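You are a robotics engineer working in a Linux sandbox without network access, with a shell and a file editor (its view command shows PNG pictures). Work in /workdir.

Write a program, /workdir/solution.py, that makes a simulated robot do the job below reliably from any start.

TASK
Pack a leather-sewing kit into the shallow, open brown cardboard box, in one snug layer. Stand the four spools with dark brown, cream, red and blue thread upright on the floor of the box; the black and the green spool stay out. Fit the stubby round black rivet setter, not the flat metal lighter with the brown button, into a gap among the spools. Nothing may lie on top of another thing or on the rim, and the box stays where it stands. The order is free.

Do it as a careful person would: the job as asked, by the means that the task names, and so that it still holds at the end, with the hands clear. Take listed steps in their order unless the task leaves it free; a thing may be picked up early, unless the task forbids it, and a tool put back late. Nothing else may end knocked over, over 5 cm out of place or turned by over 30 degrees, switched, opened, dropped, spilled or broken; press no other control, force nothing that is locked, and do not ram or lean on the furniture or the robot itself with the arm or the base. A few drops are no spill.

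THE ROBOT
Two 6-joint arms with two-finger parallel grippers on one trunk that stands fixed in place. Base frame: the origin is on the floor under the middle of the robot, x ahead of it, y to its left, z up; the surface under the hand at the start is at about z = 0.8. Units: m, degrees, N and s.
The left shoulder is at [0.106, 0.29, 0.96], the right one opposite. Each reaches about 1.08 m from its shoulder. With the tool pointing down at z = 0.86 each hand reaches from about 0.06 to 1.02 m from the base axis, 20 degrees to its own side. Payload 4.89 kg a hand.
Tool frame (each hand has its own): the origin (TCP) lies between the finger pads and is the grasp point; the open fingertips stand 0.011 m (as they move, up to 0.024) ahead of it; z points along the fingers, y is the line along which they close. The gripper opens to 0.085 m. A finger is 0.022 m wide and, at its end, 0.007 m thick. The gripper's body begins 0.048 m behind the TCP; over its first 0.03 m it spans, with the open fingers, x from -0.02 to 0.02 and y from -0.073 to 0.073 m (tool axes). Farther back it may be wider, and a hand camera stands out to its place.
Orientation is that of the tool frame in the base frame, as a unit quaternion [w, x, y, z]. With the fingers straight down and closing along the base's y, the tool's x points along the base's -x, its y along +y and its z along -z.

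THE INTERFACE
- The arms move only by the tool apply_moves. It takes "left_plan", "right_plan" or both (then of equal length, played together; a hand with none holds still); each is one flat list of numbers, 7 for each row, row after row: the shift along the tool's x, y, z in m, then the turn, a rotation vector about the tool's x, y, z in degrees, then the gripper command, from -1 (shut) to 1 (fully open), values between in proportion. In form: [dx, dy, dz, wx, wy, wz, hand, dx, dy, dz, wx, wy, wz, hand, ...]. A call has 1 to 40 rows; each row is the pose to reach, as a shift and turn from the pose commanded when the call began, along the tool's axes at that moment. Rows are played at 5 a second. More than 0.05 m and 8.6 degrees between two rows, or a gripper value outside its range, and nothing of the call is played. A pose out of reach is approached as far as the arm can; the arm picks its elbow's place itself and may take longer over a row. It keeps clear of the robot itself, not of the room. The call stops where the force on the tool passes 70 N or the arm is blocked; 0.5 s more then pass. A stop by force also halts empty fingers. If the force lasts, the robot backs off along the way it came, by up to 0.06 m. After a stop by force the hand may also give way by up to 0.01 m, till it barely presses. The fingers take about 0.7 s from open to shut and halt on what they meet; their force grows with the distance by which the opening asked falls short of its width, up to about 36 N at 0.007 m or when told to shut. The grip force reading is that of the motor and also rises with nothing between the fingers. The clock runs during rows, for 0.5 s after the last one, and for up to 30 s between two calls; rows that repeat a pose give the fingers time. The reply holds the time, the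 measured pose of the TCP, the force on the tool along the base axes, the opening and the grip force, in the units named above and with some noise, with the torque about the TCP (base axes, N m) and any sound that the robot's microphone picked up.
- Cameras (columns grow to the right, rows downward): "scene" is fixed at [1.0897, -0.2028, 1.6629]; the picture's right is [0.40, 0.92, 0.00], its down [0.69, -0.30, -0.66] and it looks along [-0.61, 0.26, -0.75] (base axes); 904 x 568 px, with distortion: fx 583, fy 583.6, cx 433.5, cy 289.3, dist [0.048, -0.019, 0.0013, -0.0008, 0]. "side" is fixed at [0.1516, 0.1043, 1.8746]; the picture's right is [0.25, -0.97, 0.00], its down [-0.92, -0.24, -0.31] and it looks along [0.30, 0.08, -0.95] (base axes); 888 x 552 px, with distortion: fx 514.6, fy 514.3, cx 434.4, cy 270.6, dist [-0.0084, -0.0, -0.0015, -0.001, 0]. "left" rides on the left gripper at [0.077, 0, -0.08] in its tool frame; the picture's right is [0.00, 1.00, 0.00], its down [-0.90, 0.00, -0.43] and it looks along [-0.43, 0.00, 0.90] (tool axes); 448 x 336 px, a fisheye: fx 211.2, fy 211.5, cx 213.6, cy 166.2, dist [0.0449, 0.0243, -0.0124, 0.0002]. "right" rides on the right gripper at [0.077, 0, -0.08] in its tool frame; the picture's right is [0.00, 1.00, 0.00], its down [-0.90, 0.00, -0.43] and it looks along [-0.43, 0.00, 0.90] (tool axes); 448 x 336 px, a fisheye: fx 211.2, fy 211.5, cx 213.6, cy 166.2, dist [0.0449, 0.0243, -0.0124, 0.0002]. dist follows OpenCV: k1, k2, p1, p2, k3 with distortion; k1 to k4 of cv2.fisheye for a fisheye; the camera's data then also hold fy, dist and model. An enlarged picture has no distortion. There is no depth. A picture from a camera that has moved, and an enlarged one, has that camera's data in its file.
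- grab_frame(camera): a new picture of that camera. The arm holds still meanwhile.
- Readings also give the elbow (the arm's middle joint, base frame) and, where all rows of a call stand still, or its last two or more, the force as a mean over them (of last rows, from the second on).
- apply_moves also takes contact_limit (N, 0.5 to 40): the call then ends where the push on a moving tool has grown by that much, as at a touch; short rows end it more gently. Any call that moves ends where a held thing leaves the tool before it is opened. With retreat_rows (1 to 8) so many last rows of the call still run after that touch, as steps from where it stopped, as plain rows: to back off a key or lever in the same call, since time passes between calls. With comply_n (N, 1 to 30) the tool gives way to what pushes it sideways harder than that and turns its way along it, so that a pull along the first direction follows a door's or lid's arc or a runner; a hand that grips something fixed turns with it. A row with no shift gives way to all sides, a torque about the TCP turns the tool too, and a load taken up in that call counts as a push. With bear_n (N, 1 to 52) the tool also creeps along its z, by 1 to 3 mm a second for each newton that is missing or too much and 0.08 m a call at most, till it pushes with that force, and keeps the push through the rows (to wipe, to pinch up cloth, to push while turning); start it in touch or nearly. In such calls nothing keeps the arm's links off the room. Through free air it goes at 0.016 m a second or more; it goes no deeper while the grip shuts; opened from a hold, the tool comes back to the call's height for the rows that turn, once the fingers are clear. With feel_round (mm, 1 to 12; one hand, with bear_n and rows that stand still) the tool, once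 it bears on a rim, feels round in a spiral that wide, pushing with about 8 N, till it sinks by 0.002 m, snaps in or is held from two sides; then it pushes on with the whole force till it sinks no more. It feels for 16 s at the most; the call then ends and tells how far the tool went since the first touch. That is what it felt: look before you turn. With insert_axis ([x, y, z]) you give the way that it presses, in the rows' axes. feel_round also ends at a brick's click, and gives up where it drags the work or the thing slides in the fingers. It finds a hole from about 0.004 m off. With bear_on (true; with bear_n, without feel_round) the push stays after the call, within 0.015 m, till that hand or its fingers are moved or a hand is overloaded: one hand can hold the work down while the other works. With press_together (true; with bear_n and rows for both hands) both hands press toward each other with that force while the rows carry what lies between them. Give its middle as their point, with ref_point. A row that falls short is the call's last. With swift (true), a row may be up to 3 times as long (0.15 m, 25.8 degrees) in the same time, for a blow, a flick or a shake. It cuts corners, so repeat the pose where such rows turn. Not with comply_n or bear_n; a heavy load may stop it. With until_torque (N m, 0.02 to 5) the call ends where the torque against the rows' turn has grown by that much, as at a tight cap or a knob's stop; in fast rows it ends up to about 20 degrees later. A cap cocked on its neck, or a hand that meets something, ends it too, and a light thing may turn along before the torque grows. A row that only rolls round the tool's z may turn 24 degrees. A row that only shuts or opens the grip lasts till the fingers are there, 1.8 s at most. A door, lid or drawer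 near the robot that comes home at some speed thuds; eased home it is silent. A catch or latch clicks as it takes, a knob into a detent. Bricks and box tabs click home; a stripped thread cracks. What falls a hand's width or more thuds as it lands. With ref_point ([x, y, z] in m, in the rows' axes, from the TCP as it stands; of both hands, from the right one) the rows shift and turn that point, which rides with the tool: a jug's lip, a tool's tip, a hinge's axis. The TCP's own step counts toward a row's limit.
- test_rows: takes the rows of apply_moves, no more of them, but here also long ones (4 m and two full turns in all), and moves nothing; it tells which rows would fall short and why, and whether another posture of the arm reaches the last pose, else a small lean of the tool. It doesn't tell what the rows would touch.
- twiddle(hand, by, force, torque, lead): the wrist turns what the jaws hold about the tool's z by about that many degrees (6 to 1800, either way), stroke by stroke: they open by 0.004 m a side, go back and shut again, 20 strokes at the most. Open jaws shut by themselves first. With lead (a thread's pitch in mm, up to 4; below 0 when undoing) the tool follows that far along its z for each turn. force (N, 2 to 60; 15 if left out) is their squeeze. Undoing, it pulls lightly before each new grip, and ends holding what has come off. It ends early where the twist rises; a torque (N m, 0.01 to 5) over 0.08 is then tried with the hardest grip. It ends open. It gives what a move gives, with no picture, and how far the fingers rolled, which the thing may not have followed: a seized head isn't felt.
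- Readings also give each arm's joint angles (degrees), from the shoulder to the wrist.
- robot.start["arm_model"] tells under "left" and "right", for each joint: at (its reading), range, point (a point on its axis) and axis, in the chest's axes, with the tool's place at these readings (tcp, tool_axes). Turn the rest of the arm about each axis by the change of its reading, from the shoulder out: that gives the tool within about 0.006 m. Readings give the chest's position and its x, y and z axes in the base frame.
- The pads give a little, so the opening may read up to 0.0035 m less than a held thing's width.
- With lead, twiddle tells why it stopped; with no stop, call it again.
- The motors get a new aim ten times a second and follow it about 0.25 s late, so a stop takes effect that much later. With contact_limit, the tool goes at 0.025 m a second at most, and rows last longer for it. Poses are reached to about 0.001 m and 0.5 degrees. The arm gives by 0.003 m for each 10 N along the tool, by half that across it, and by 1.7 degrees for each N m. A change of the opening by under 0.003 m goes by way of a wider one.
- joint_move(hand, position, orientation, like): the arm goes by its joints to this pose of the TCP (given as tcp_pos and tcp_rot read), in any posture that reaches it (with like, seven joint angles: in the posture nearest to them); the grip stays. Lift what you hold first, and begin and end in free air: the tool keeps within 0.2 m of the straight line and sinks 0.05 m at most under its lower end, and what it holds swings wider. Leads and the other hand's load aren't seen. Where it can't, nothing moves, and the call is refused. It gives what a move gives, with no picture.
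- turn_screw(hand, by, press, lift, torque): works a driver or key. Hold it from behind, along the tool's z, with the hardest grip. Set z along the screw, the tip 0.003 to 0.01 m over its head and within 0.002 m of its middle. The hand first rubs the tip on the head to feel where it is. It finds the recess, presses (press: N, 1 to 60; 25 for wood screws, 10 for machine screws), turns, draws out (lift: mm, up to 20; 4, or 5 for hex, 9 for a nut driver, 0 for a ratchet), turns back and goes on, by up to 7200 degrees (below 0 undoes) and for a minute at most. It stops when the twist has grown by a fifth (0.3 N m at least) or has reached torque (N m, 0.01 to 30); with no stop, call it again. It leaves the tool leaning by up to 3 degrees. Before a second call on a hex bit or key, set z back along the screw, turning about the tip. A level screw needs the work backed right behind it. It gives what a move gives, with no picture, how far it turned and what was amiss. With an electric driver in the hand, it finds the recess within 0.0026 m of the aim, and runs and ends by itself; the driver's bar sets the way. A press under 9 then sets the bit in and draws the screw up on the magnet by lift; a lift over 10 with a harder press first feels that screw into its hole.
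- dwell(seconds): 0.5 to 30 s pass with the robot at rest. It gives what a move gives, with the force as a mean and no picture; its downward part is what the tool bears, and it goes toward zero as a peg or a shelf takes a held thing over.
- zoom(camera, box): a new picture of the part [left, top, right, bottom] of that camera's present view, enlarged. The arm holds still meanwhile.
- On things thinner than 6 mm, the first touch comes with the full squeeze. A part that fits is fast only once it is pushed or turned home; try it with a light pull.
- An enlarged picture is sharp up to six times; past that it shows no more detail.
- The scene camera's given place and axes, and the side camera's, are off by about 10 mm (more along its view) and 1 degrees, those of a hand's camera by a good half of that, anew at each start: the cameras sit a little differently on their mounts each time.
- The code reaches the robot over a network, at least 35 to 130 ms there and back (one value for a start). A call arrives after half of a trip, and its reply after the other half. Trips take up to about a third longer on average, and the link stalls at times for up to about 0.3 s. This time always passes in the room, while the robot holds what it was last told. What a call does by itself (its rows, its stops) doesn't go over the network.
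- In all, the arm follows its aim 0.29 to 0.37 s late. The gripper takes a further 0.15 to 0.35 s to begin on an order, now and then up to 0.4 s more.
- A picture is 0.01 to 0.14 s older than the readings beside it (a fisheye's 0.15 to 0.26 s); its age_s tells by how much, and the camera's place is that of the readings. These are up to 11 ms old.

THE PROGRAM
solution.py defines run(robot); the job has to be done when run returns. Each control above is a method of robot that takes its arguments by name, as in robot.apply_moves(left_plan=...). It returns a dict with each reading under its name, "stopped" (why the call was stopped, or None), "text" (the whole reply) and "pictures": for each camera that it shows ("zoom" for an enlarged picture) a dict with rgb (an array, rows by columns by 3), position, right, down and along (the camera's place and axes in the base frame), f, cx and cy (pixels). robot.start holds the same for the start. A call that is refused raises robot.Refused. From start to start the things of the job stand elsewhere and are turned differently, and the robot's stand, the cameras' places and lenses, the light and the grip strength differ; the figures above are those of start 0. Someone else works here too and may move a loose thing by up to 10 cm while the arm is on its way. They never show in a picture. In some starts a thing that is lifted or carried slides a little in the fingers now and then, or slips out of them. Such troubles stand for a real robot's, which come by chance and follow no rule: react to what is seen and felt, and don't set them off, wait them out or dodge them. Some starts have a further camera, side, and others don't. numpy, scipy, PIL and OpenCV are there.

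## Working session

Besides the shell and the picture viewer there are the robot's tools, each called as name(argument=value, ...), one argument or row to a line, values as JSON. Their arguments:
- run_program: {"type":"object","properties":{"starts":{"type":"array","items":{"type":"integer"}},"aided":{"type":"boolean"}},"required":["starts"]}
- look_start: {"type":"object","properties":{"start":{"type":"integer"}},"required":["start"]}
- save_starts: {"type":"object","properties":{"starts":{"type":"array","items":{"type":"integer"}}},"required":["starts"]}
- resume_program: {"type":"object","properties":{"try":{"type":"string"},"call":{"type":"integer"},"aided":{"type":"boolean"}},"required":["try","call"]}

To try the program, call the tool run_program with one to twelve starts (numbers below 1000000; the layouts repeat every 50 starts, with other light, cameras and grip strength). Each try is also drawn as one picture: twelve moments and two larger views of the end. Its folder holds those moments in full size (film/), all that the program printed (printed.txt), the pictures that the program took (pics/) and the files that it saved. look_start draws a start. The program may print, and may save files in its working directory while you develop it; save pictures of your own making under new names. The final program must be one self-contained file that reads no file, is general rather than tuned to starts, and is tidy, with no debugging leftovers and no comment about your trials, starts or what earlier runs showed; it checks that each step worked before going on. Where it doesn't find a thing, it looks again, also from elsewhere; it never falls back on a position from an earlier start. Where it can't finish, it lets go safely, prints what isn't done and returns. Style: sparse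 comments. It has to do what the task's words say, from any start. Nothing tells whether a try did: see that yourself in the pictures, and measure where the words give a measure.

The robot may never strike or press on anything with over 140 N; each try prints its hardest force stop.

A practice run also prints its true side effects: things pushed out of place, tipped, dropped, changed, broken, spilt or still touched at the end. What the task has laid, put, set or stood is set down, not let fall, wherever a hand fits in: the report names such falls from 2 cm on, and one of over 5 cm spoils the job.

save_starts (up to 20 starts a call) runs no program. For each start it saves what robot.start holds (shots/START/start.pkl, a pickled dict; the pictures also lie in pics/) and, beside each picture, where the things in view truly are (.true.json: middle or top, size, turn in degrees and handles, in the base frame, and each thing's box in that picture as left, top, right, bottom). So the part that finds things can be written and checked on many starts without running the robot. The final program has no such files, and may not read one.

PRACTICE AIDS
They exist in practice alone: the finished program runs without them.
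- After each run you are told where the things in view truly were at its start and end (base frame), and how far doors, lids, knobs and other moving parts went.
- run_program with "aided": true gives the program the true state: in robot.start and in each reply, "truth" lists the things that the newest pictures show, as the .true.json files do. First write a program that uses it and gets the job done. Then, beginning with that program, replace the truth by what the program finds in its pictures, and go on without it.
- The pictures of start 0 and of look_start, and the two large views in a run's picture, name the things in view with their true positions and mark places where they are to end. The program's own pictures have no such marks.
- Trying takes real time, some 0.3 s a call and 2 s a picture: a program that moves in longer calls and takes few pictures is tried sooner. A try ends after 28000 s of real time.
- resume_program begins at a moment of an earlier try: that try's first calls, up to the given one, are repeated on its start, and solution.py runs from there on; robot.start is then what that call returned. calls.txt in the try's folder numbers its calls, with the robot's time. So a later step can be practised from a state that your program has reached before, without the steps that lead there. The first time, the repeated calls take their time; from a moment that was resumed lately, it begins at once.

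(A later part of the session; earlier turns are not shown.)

View /workdir/v/slips27.png

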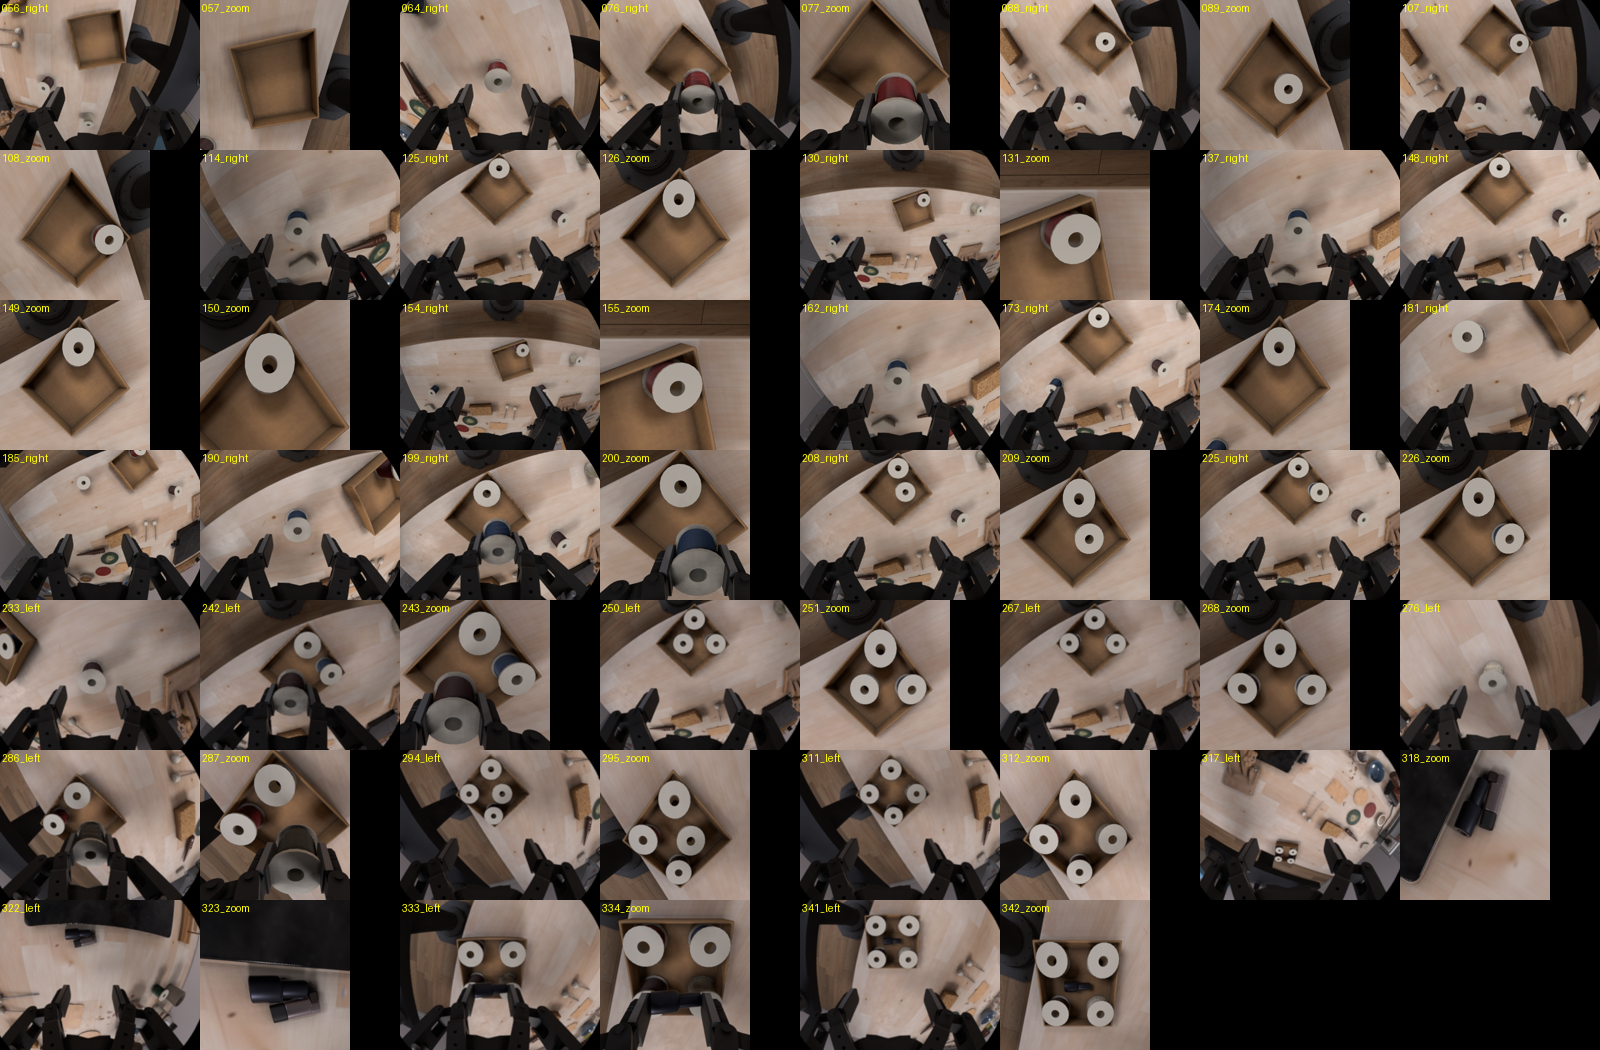

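View /workdir/v/slips21.png

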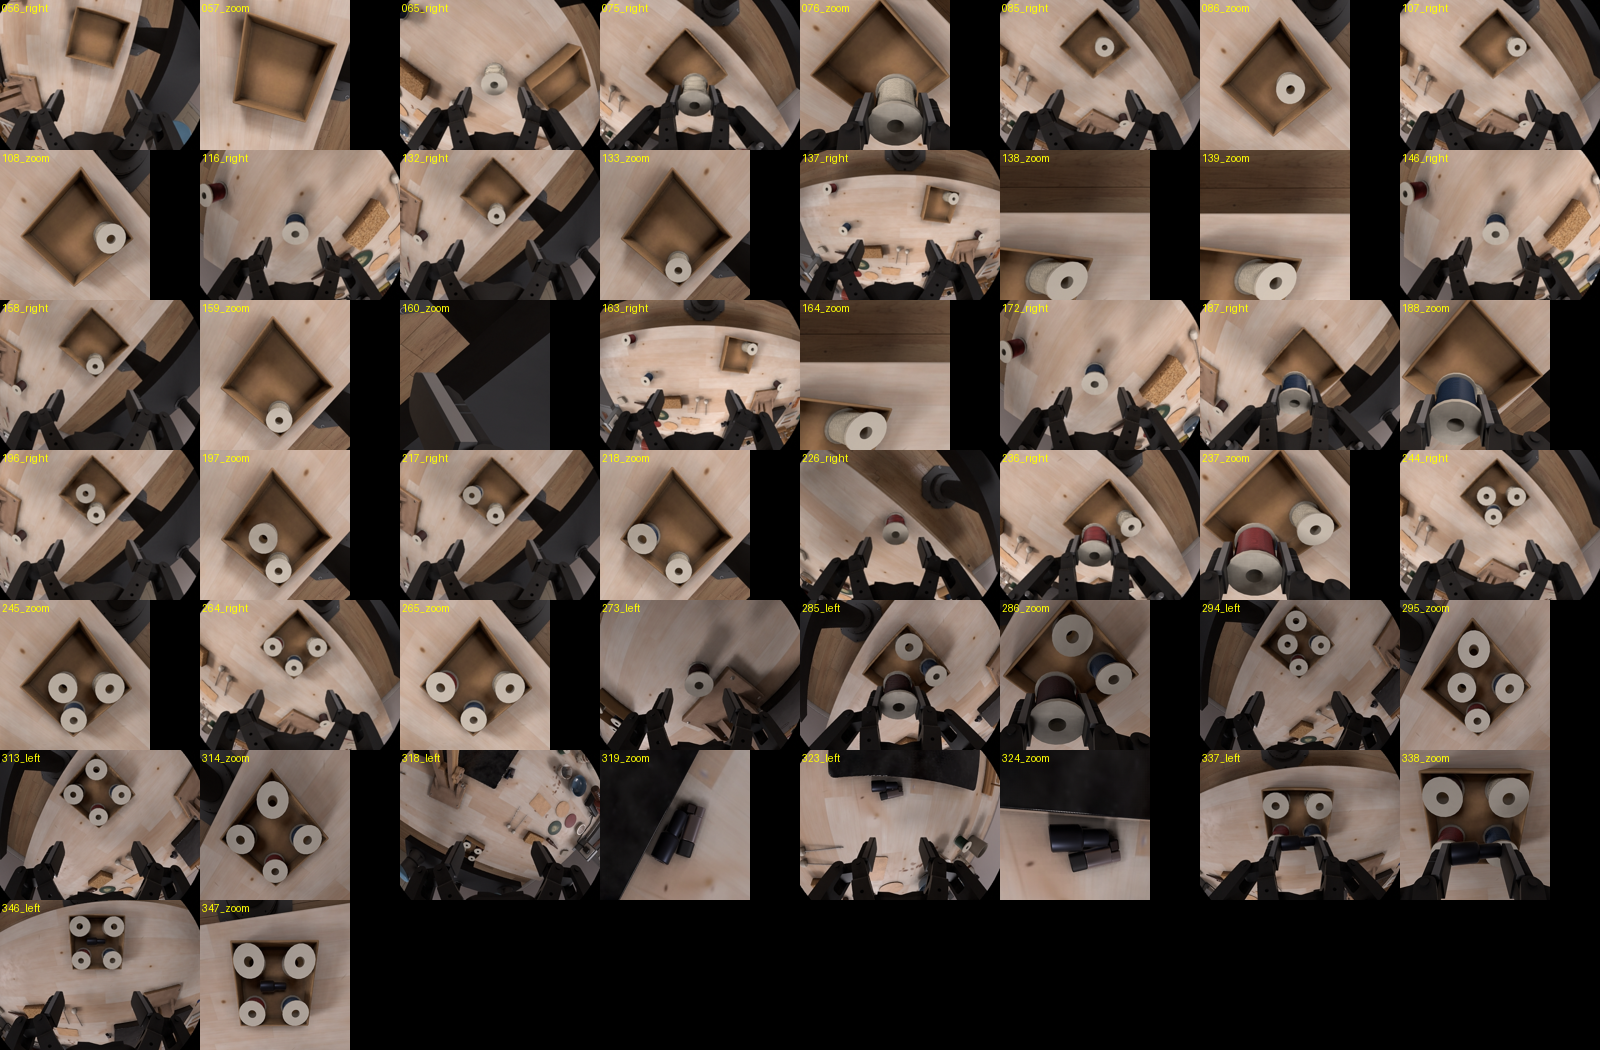

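View /workdir/v/slips25.png

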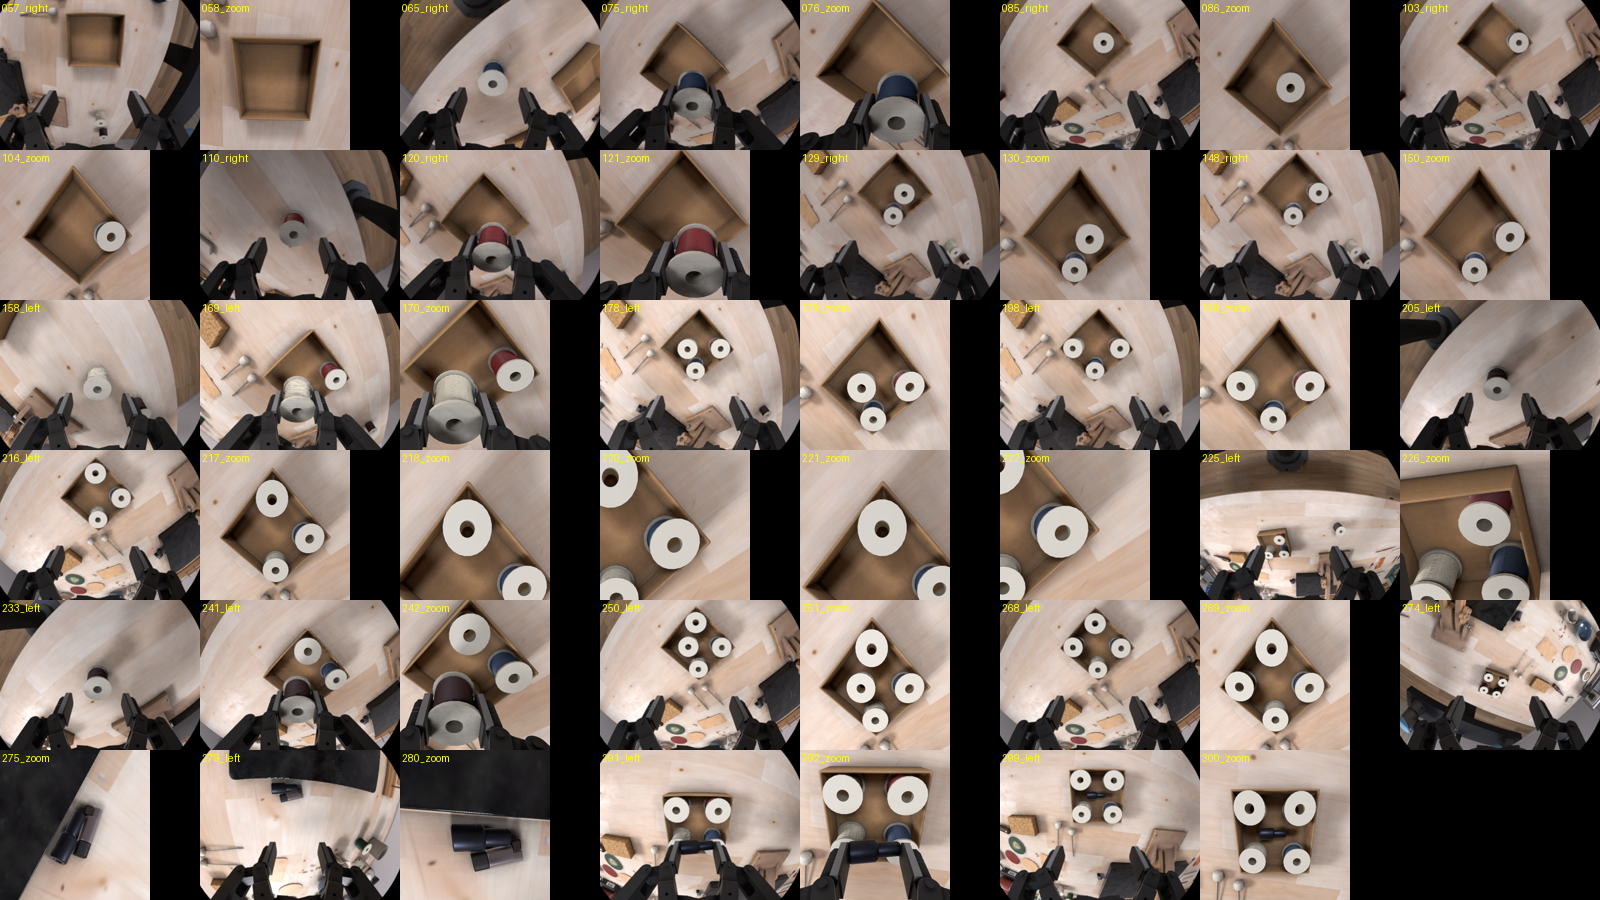

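run_program(
  starts=[30,31,32,33,34,35,36,37,38,39],
  aided=false,
)

```text
start 30: the program ran to its end; ended at 384 s after 278 calls; force stops 0; side effects: none; picture: runs/022_start30/film.png
truly, at the start (base frame, m): thread spool middle [0.416, 0.315, 0.823], turned -40.0 degrees; gift box top [0.399, -0.145, 0.804], turned -11.0 degrees; thread spool middle [0.56, -0.101, 0.823], turned 5.0 degrees; thread spool middle [0.569, -0.389, 0.823], turned 35.0 degrees; thread spool middle [0.514, -0.252, 0.823], turned -129.0 degrees; rivet setter middle [0.855, 0.137, 0.81], turned -85.0 degrees; edge slicker middle [0.688, -0.32, 0.812], turned -8.0 degrees; wool dauber middle [0.702, 0.006, 0.807], turned 120.0 degrees; wool dauber middle [0.687, -0.043, 0.807], turned 112.0 degrees; sanding block middle [0.655, -0.17, 0.815], turned -85.0 degrees; hard felt block middle [0.68, -0.49, 0.809], turned -70.0 degrees; clamp knob middle [0.76, 0.303, 0.88], turned to 0.0 degrees (shut -660.0, open 1800.0); moving jaw middle [0.809, 0.322, 0.935], slid to 0.0 (shut -0.006, open 0.015); leather coaster middle [0.775, -0.25, 0.802], turned -30.0 degrees; edge burnisher plug middle [0.805, -0.547, 0.9], turned 180.0 degrees; gift box middle [0.399, -0.145, 0.82], turned -11.0 degrees
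truly, at the end (base frame, m): thread spool middle [0.428, -0.187, 0.827], turned -37.0 degrees; gift box top [0.4, -0.144, 0.804], turned -11.0 degrees; thread spool middle [0.36, -0.175, 0.827], turned -12.0 degrees; thread spool middle [0.441, -0.115, 0.827], turned 35.0 degrees; thread spool middle [0.373, -0.101, 0.827], turned -126.0 degrees; rivet setter middle [0.401, -0.144, 0.814], turned -100.0 degrees; hard felt block middle [0.68, -0.49, 0.809], turned -70.0 degrees; edge burnisher plug middle [0.805, -0.547, 0.9], turned 180.0 degrees; edge slicker middle [0.688, -0.32, 0.812], turned -8.0 degrees; clamp knob middle [0.76, 0.303, 0.88], turned to 0.0 degrees (shut -660.0, open 1800.0); moving jaw middle [0.809, 0.322, 0.935], slid to 0.0 (shut -0.006, open 0.015); glue brush middle [0.63, 0.75, 0.805], turned -86.0 degrees
truly, parts that move: clamp knob turns from -660 (shut) to 1800 (open) degrees: 0 at the start, 0 to 0 on the way, 0 at the end; moving jaw slides from -6 (shut) to 15 (open) mm: 0 at the start, 0 to 0 on the way, 0 at the end; lighter button slides from 0 (shut) to 3 (open) mm: -0 at the start, -0 to -0 on the way, -0 at the end
Trying again: it slipped out of the fingers.
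The kit is packed.

start 31: the program ran to its end; ended at 381 s after 277 calls; force stops 0; side effects: none; picture: runs/022_start31/film.png
truly, at the start (base frame, m): thread spool middle [0.55, 0.555, 0.823], turned -119.0 degrees; gift box top [0.548, 0.277, 0.804], turned -139.0 degrees; thread spool middle [0.405, 0.318, 0.823], turned 35.0 degrees; thread spool middle [0.552, -0.193, 0.823], turned 77.0 degrees; thread spool middle [0.542, -0.032, 0.823], turned -119.0 degrees; rivet setter middle [0.905, 0.087, 0.81], turned -85.0 degrees; gift box middle [0.548, 0.277, 0.82], turned -139.0 degrees; wool dauber middle [0.737, -0.093, 0.807], turned 112.0 degrees; wool dauber middle [0.752, -0.044, 0.807], turned 120.0 degrees; sanding block middle [0.705, -0.22, 0.815], turned -85.0 degrees; clamp knob middle [0.81, 0.253, 0.88], turned to 0.0 degrees (shut -660.0, open 1800.0); moving jaw middle [0.859, 0.272, 0.935], slid to 0.0 (shut -0.006, open 0.015); edge slicker middle [0.738, -0.37, 0.812], turned -8.0 degrees; leather panel middle [0.875, -0.13, 0.801], turned -98.0 degrees; leather coaster middle [0.825, -0.3, 0.802], turned -30.0 degrees; glue brush middle [0.68, 0.7, 0.805], turned -86.0 degrees
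truly, at the end (base frame, m): thread spool middle [0.547, 0.229, 0.827], turned -114.0 degrees; gift box top [0.549, 0.278, 0.804], turned -138.0 degrees; thread spool middle [0.599, 0.275, 0.827], turned 35.0 degrees; thread spool middle [0.498, 0.282, 0.827], turned 73.0 degrees; thread spool middle [0.551, 0.33, 0.827], turned -114.0 degrees; rivet setter middle [0.549, 0.281, 0.814], turned -49.0 degrees; gift box middle [0.549, 0.278, 0.82], turned -138.0 degrees; hard felt block middle [0.73, -0.54, 0.809], turned -70.0 degrees; glue brush middle [0.68, 0.7, 0.805], turned -86.0 degrees; edge slicker middle [0.738, -0.37, 0.812], turned -8.0 degrees
truly, parts that move: clamp knob turns from -660 (shut) to 1800 (open) degrees: 0 at the start, 0 to 0 on the way, 0 at the end; moving jaw slides from -6 (shut) to 15 (open) mm: 0 at the start, 0 to 0 on the way, 0 at the end; lighter button slides from 0 (shut) to 3 (open) mm: -0 at the start, -0 to -0 on the way, -0 at the end; orange pouch flap turns from 0 (shut) to 165 (open) degrees: -0 at the start, -0 to -0 on the way, -0 at the end
The kit is packed.

start 32: the program ran to its end; ended at 352 s after 243 calls; force stops 0; side effects: none; picture: runs/022_start32/film.png
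truly, at the start (base frame, m): thread spool middle [0.583, 0.318, 0.823], turned 104.0 degrees; gift box top [0.501, -0.064, 0.804], turned 115.0 degrees; thread spool middle [0.453, 0.292, 0.823], turned -136.0 degrees; thread spool middle [0.553, -0.206, 0.823], turned 25.0 degrees; thread spool middle [0.466, -0.367, 0.823], turned -124.0 degrees; rivet setter middle [0.905, 0.087, 0.81], turned -85.0 degrees; moving jaw middle [0.859, 0.272, 0.935], slid to 0.0 (shut -0.006, open 0.015); clamp knob middle [0.81, 0.253, 0.88], turned to 0.0 degrees (shut -660.0, open 1800.0); sanding block middle [0.705, -0.22, 0.815], turned -85.0 degrees; edge slicker middle [0.738, -0.37, 0.812], turned -8.0 degrees; unstitched key pouch middle [0.955, 0.297, 1.06], turned -87.0 degrees; leather coaster middle [0.825, -0.3, 0.802], turned -30.0 degrees; wool dauber middle [0.737, -0.093, 0.807], turned 112.0 degrees; harness needle middle [1.003, 0.282, 1.079], turned -82.0 degrees; wool dauber middle [0.752, -0.044, 0.807], turned 120.0 degrees; waxed thread middle [0.997, 0.307, 0.928]
truly, at the end (base frame, m): thread spool middle [0.55, -0.079, 0.827], turned -81.0 degrees; gift box top [0.502, -0.063, 0.804], turned 115.0 degrees; thread spool middle [0.482, -0.109, 0.827], turned -135.0 degrees; thread spool middle [0.521, -0.016, 0.827], turned 26.0 degrees; thread spool middle [0.452, -0.047, 0.827], turned -124.0 degrees; rivet setter middle [0.501, -0.063, 0.814], turned 25.0 degrees; hard felt block middle [0.73, -0.54, 0.809], turned -70.0 degrees; glue brush middle [0.68, 0.7, 0.805], turned -86.0 degrees; edge slicker middle [0.738, -0.37, 0.812], turned -8.0 degrees
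truly, parts that move: moving jaw slides from -6 (shut) to 15 (open) mm: 0 at the start, 0 to 0 on the way, 0 at the end; clamp knob turns from -660 (shut) to 1800 (open) degrees: 0 at the start, 0 to 0 on the way, 0 at the end; lighter button slides from 0 (shut) to 3 (open) mm: -0 at the start, -0 to -0 on the way, -0 at the end
The kit is packed.

start 33: the program ran to its end; ended at 340 s after 239 calls; force stops 0; side effects: none; picture: runs/022_start33/film.png
truly, at the start (base frame, m): thread spool middle [0.466, 0.593, 0.823], turned 139.0 degrees; gift box top [0.542, 0.219, 0.804], turned -13.0 degrees; thread spool middle [0.391, 0.498, 0.823], turned -118.0 degrees; thread spool middle [0.431, -0.185, 0.823], turned 82.0 degrees; thread spool middle [0.502, -0.229, 0.823], turned -84.0 degrees; rivet setter middle [0.905, 0.037, 0.81], turned -85.0 degrees; wool dauber middle [0.752, -0.094, 0.807], turned 120.0 degrees; wool dauber middle [0.737, -0.143, 0.807], turned 112.0 degrees; gift box middle [0.542, 0.219, 0.82], turned -13.0 degrees; sanding block middle [0.705, -0.27, 0.815], turned -85.0 degrees; clamp knob middle [0.81, 0.203, 0.88], turned to 0.0 degrees (shut -660.0, open 1800.0); glue brush middle [0.68, 0.65, 0.805], turned -86.0 degrees; moving jaw middle [0.859, 0.222, 0.935], slid to 0.0 (shut -0.006, open 0.015); leather panel middle [0.875, -0.18, 0.801], turned -98.0 degrees; mini lighter middle [0.919, 0.022, 0.806], turned -75.0 degrees
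truly, at the end (base frame, m): thread spool middle [0.501, 0.192, 0.827], turned -40.0 degrees; gift box top [0.542, 0.219, 0.804], turned -13.0 degrees; thread spool middle [0.567, 0.175, 0.827], turned -118.0 degrees; thread spool middle [0.585, 0.248, 0.827], turned -97.0 degrees; thread spool middle [0.517, 0.264, 0.827], turned -82.0 degrees; rivet setter middle [0.545, 0.22, 0.814], turned 77.0 degrees; gift box middle [0.542, 0.219, 0.82], turned -13.0 degrees; glue brush middle [0.68, 0.65, 0.805], turned -86.0 degrees; edge slicker middle [0.738, -0.42, 0.812], turned -8.0 degrees; hard felt block middle [0.73, -0.59, 0.809], turned -70.0 degrees; sanding block middle [0.705, -0.27, 0.815], turned -85.0 degrees
truly, parts that move: clamp knob turns from -660 (shut) to 1800 (open) degrees: 0 at the start, 0 to 0 on the way, 0 at the end; moving jaw slides from -6 (shut) to 15 (open) mm: 0 at the start, 0 to 0 on the way, 0 at the end; lighter button slides from 0 (shut) to 3 (open) mm: -0 at the start, -0 to -0 on the way, -0 at the end; orange pouch flap turns from 0 (shut) to 165 (open) degrees: -0 at the start, -0 to -0 on the way, -0 at the end
The kit is packed.

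start 34: the program ran to its end; ended at 375 s after 254 calls; force stops 0; side effects: none; picture: runs/022_start34/film.png
truly, at the start (base frame, m): thread spool middle [0.347, 0.489, 0.823], turned 143.0 degrees; gift box top [0.403, 0.243, 0.804], turned 93.0 degrees; thread spool middle [0.545, 0.4, 0.823], turned 5.0 degrees; thread spool middle [0.577, -0.039, 0.823], turned 168.0 degrees; thread spool middle [0.456, -0.179, 0.823], turned -78.0 degrees; rivet setter middle [0.855, 0.037, 0.81], turned -85.0 degrees; wool dauber middle [0.687, -0.143, 0.807], turned 112.0 degrees; wool dauber middle [0.702, -0.094, 0.807], turned 120.0 degrees; sanding block middle [0.655, -0.27, 0.815], turned -85.0 degrees; leather panel middle [0.825, -0.18, 0.801], turned -98.0 degrees; glue brush middle [0.63, 0.65, 0.805], turned -86.0 degrees; mini lighter middle [0.869, 0.022, 0.806], turned -75.0 degrees; leather coaster middle [0.775, -0.35, 0.802], turned -30.0 degrees; edge slicker middle [0.688, -0.42, 0.812], turned -8.0 degrees; lighter button middle [0.884, 0.033, 0.806], slid to -0.0 (shut 0.0, open 0.003); clamp knob middle [0.76, 0.203, 0.88], turned to 0.0 degrees (shut -660.0, open 1800.0)
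truly, at the end (base frame, m): thread spool middle [0.442, 0.211, 0.827], turned 144.0 degrees; gift box top [0.403, 0.243, 0.804], turned 93.0 degrees; thread spool middle [0.368, 0.205, 0.827], turned 6.0 degrees; thread spool middle [0.365, 0.275, 0.827], turned 167.0 degrees; thread spool middle [0.439, 0.28, 0.827], turned 105.0 degrees; rivet setter middle [0.401, 0.241, 0.814], turned 3.0 degrees; gift box middle [0.403, 0.243, 0.82], turned 93.0 degrees; glue brush middle [0.63, 0.65, 0.805], turned -86.0 degrees; edge slicker middle [0.688, -0.42, 0.812], turned -8.0 degrees; hard felt block middle [0.68, -0.59, 0.809], turned -70.0 degrees; sanding block middle [0.655, -0.27, 0.815], turned -85.0 degrees; edge burnisher plug middle [0.805, -0.647, 0.9], turned 180.0 degrees
truly, parts that move: lighter button slides from 0 (shut) to 3 (open) mm: -0 at the start, -0 to -0 on the way, -0 at the end; clamp knob turns from -660 (shut) to 1800 (open) degrees: 0 at the start, 0 to 0 on the way, 0 at the end; moving jaw slides from -6 (shut) to 15 (open) mm: 0 at the start, 0 to 0 on the way, 0 at the end; orange pouch flap turns from 0 (shut) to 165 (open) degrees: -0 at the start, -0 to -0 on the way, -0 at the end
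The kit is packed.

start 35: the program ran to its end; ended at 355 s after 254 calls; force stops 0; side effects: none; picture: runs/022_start35/film.png
truly, at the start (base frame, m): thread spool middle [0.462, 0.434, 0.823], turned -125.0 degrees; gift box top [0.622, 0.103, 0.804], turned -134.0 degrees; thread spool middle [0.587, 0.321, 0.823], turned -26.0 degrees; thread spool middle [0.456, 0.015, 0.823], turned 124.0 degrees; thread spool middle [0.407, -0.323, 0.823], turned 22.0 degrees; rivet setter middle [0.905, 0.087, 0.81], turned -85.0 degrees; wool dauber middle [0.737, -0.093, 0.807], turned 112.0 degrees; wool dauber middle [0.752, -0.044, 0.807], turned 120.0 degrees; gift box middle [0.622, 0.103, 0.82], turned -134.0 degrees; sanding block middle [0.705, -0.22, 0.815], turned -85.0 degrees; clamp knob middle [0.81, 0.253, 0.88], turned to 0.0 degrees (shut -660.0, open 1800.0); moving jaw middle [0.859, 0.272, 0.935], slid to 0.0 (shut -0.006, open 0.015); unstitched key pouch middle [0.955, 0.297, 1.06], turned -87.0 degrees; edge slicker middle [0.738, -0.37, 0.812], turned -8.0 degrees; leather panel middle [0.875, -0.13, 0.801], turned -98.0 degrees; leather coaster middle [0.825, -0.3, 0.802], turned -30.0 degrees
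truly, at the end (base frame, m): thread spool middle [0.573, 0.104, 0.827], turned 57.0 degrees; gift box top [0.623, 0.103, 0.804], turned -134.0 degrees; thread spool middle [0.627, 0.052, 0.827], turned -25.0 degrees; thread spool middle [0.674, 0.102, 0.827], turned 122.0 degrees; thread spool middle [0.62, 0.155, 0.827], turned 26.0 degrees; rivet setter middle [0.623, 0.104, 0.814], turned -43.0 degrees; hard felt block middle [0.73, -0.54, 0.809], turned -70.0 degrees; glue brush middle [0.68, 0.7, 0.805], turned -86.0 degrees; edge slicker middle [0.738, -0.37, 0.812], turned -8.0 degrees
truly, parts that move: clamp knob turns from -660 (shut) to 1800 (open) degrees: 0 at the start, 0 to 0 on the way, 0 at the end; moving jaw slides from -6 (shut) to 15 (open) mm: 0 at the start, 0 to 0 on the way, 0 at the end; lighter button slides from 0 (shut) to 3 (open) mm: -0 at the start, -0 to -0 on the way, -0 at the end
The kit is packed.

start 36: the program ran to its end; ended at 357 s after 264 calls; force stops 0; side effects: none; picture: runs/022_start36/film.png
truly, at the start (base frame, m): thread spool middle [0.569, 0.21, 0.823], turned 164.0 degrees; gift box top [0.506, 0.023, 0.804], turned 17.0 degrees; thread spool middle [0.409, 0.202, 0.823], turned -40.0 degrees; thread spool middle [0.516, -0.127, 0.823], turned 48.0 degrees; thread spool middle [0.46, -0.396, 0.823], turned 36.0 degrees; rivet setter middle [0.855, 0.137, 0.81], turned -85.0 degrees; gift box middle [0.506, 0.023, 0.82], turned 17.0 degrees; clamp knob middle [0.76, 0.303, 0.88], turned to 0.0 degrees (shut -660.0, open 1800.0); edge slicker middle [0.688, -0.32, 0.812], turned -8.0 degrees; sanding block middle [0.655, -0.17, 0.815], turned -85.0 degrees; wool dauber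 middle [0.702, 0.006, 0.807], turned 120.0 degrees; moving jaw middle [0.809, 0.322, 0.935], slid to 0.0 (shut -0.006, open 0.015); wool dauber middle [0.687, -0.043, 0.807], turned 112.0 degrees; leather coaster middle [0.775, -0.25, 0.802], turned -30.0 degrees; hard felt block middle [0.68, -0.49, 0.809], turned -70.0 degrees; edge burnisher plug middle [0.805, -0.547, 0.9], turned 180.0 degrees
truly, at the end (base frame, m): thread spool middle [0.484, -0.019, 0.827], turned 165.0 degrees; gift box top [0.507, 0.025, 0.804], turned 17.0 degrees; thread spool middle [0.551, 0.0, 0.827], turned -42.0 degrees; thread spool middle [0.529, 0.07, 0.827], turned 45.0 degrees; thread spool middle [0.463, 0.052, 0.827], turned 38.0 degrees; rivet setter middle [0.507, 0.027, 0.814], turned -73.0 degrees; hard felt block middle [0.68, -0.49, 0.809], turned -70.0 degrees; edge burnisher plug middle [0.805, -0.547, 0.9], turned 180.0 degrees; clamp knob middle [0.76, 0.303, 0.88], turned to 0.0 degrees (shut -660.0, open 1800.0); moving jaw middle [0.809, 0.322, 0.935], slid to 0.0 (shut -0.006, open 0.015); edge slicker middle [0.688, -0.32, 0.812], turned -8.0 degrees; glue brush middle [0.63, 0.75, 0.805], turned -86.0 degrees
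truly, parts that move: clamp knob turns from -660 (shut) to 1800 (open) degrees: 0 at the start, 0 to 0 on the way, 0 at the end; moving jaw slides from -6 (shut) to 15 (open) mm: 0 at the start, 0 to 0 on the way, 0 at the end; lighter button slides from 0 (shut) to 3 (open) mm: -0 at the start, -0 to -0 on the way, -0 at the end
The kit is packed.

start 37: the program ran to its end; ended at 345 s after 249 calls; force stops 0; side effects: none; picture: runs/022_start37/film.png
truly, at the start (base frame, m): thread spool middle [0.365, 0.19, 0.823], turned -43.0 degrees; gift box top [0.335, -0.153, 0.804], turned -175.0 degrees; thread spool middle [0.497, 0.118, 0.823], turned 97.0 degrees; thread spool middle [0.517, -0.263, 0.823], turned -35.0 degrees; thread spool middle [0.412, -0.401, 0.823], turned -20.0 degrees; rivet setter middle [0.805, 0.037, 0.81], turned -85.0 degrees; edge slicker middle [0.638, -0.42, 0.812], turned -8.0 degrees; sanding block middle [0.605, -0.27, 0.815], turned -85.0 degrees; moving jaw middle [0.759, 0.222, 0.935], slid to 0.0 (shut -0.006, open 0.015); clamp knob middle [0.71, 0.203, 0.88], turned to 0.0 degrees (shut -660.0, open 1800.0); leather coaster middle [0.725, -0.35, 0.802], turned -30.0 degrees; unstitched key pouch middle [0.855, 0.247, 1.06], turned -87.0 degrees; wool dauber middle [0.637, -0.143, 0.807], turned 112.0 degrees; harness needle middle [0.903, 0.232, 1.079], turned -82.0 degrees; leather coaster middle [0.82, -0.42, 0.802], turned -60.0 degrees; hard felt block middle [0.63, -0.59, 0.809], turned -70.0 degrees
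truly, at the end (base frame, m): thread spool middle [0.376, -0.186, 0.827], turned 131.0 degrees; gift box top [0.337, -0.154, 0.804], turned -175.0 degrees; thread spool middle [0.304, -0.194, 0.827], turned 106.0 degrees; thread spool middle [0.298, -0.12, 0.827], turned -25.0 degrees; thread spool middle [0.367, -0.114, 0.827], turned -16.0 degrees; rivet setter middle [0.335, -0.154, 0.814], turned -85.0 degrees; edge slicker middle [0.638, -0.42, 0.812], turned -8.0 degrees; hard felt block middle [0.63, -0.59, 0.809], turned -70.0 degrees; glue brush middle [0.58, 0.65, 0.805], turned -86.0 degrees; sanding block middle [0.605, -0.27, 0.815], turned -85.0 degrees; edge burnisher plug middle [0.755, -0.647, 0.9], turned 180.0 degrees; door key middle [0.726, 0.584, 0.802], turned -10.0 degrees; leather coaster middle [0.725, -0.35, 0.802], turned -30.0 degrees; moving jaw middle [0.759, 0.222, 0.935], slid to 0.0 (shut -0.006, open 0.015); magnetic key pouch middle [0.715, 0.67, 0.804], turned -84.0 degrees
truly, parts that move: moving jaw slides from -6 (shut) to 15 (open) mm: 0 at the start, 0 to 0 on the way, 0 at the end; clamp knob turns from -660 (shut) to 1800 (open) degrees: 0 at the start, 0 to 0 on the way, 0 at the end; lighter button slides from 0 (shut) to 3 (open) mm: -0 at the start, -0 to -0 on the way, -0 at the end
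The kit is packed.

start 38: the program ran to its end; ended at 358 s after 252 calls; force stops 0; side effects: none; picture: runs/022_start38/film.png
truly, at the start (base frame, m): thread spool middle [0.539, 0.48, 0.823], turned 148.0 degrees; gift box top [0.49, 0.047, 0.804], turned -121.0 degrees; thread spool middle [0.393, 0.266, 0.823], turned 139.0 degrees; thread spool middle [0.543, -0.134, 0.823], turned 105.0 degrees; thread spool middle [0.455, -0.207, 0.823], turned 54.0 degrees; rivet setter middle [0.855, 0.087, 0.81], turned -85.0 degrees; wool dauber middle [0.687, -0.093, 0.807], turned 112.0 degrees; moving jaw middle [0.809, 0.272, 0.935], slid to 0.0 (shut -0.006, open 0.015); wool dauber middle [0.702, -0.044, 0.807], turned 120.0 degrees; sanding block middle [0.655, -0.22, 0.815], turned -85.0 degrees; unstitched key pouch middle [0.905, 0.297, 1.06], turned -87.0 degrees; clamp knob middle [0.76, 0.253, 0.88], turned to 0.0 degrees (shut -660.0, open 1800.0); gift box middle [0.49, 0.047, 0.82], turned -121.0 degrees; harness needle middle [0.953, 0.282, 1.079], turned -82.0 degrees; edge slicker middle [0.688, -0.37, 0.812], turned -8.0 degrees; waxed thread middle [0.947, 0.307, 0.928]
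truly, at the end (base frame, m): thread spool middle [0.441, 0.037, 0.827], turned -32.0 degrees; gift box top [0.491, 0.047, 0.804], turned -120.0 degrees; thread spool middle [0.505, -0.002, 0.827], turned 137.0 degrees; thread spool middle [0.475, 0.096, 0.827], turned 105.0 degrees; thread spool middle [0.541, 0.059, 0.827], turned 53.0 degrees; rivet setter middle [0.491, 0.044, 0.814], turned -30.0 degrees; hard felt block middle [0.68, -0.54, 0.809], turned -70.0 degrees; edge slicker middle [0.688, -0.37, 0.812], turned -8.0 degrees; glue brush middle [0.63, 0.7, 0.805], turned -86.0 degrees; edge burnisher plug middle [0.805, -0.597, 0.9], turned 180.0 degrees
truly, parts that move: moving jaw slides from -6 (shut) to 15 (open) mm: 0 at the start, 0 to 0 on the way, 0 at the end; clamp knob turns from -660 (shut) to 1800 (open) degrees: 0 at the start, 0 to 0 on the way, 0 at the end; lighter button slides from 0 (shut) to 3 (open) mm: -0 at the start, -0 to -0 on the way, -0 at the end; orange pouch flap turns from 0 (shut) to 165 (open) degrees: -0 at the start, -0 to -0 on the way, -0 at the end
The kit is packed.

start 39: the program ran to its end; ended at 335 s after 246 calls; force stops 0; side effects: none; picture: runs/022_start39/film.png
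truly, at the start (base frame, m): thread spool middle [0.393, 0.376, 0.823], turned 115.0 degrees; gift box top [0.577, 0.11, 0.804], turned -176.0 degrees; thread spool middle [0.543, 0.365, 0.823], turned 119.0 degrees; thread spool middle [0.476, -0.057, 0.823], turned -105.0 degrees; thread spool middle [0.395, -0.365, 0.823], turned -69.0 degrees; rivet setter middle [0.905, 0.137, 0.81], turned -85.0 degrees; clamp knob middle [0.81, 0.303, 0.88], turned to 0.0 degrees (shut -660.0, open 1800.0); moving jaw middle [0.859, 0.322, 0.935], slid to 0.0 (shut -0.006, open 0.015); sanding block middle [0.705, -0.17, 0.815], turned -85.0 degrees; wool dauber middle [0.737, -0.043, 0.807], turned 112.0 degrees; gift box middle [0.577, 0.11, 0.82], turned -176.0 degrees; edge slicker middle [0.738, -0.32, 0.812], turned -8.0 degrees; wool dauber middle [0.752, 0.006, 0.807], turned 120.0 degrees; unstitched key pouch middle [0.956, 0.347, 1.06], turned -87.0 degrees; leather coaster middle [0.825, -0.25, 0.802], turned -30.0 degrees; waxed thread middle [0.997, 0.357, 0.928]
truly, at the end (base frame, m): thread spool middle [0.547, 0.073, 0.827], turned 119.0 degrees; gift box top [0.579, 0.111, 0.804], turned -176.0 degrees; thread spool middle [0.617, 0.076, 0.827], turned 115.0 degrees; thread spool middle [0.543, 0.147, 0.827], turned -111.0 degrees; thread spool middle [0.61, 0.151, 0.827], turned -67.0 degrees; rivet setter middle [0.578, 0.111, 0.814], turned -86.0 degrees; hard felt block middle [0.73, -0.49, 0.809], turned -70.0 degrees
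truly, parts that move: clamp knob turns from -660 (shut) to 1800 (open) degrees: 0 at the start, 0 to 0 on the way, 0 at the end; moving jaw slides from -6 (shut) to 15 (open) mm: 0 at the start, 0 to 0 on the way, 0 at the end; lighter button slides from 0 (shut) to 3 (open) mm: -0 at the start, -0 to -0 on the way, -0 at the end
The kit is packed.
```

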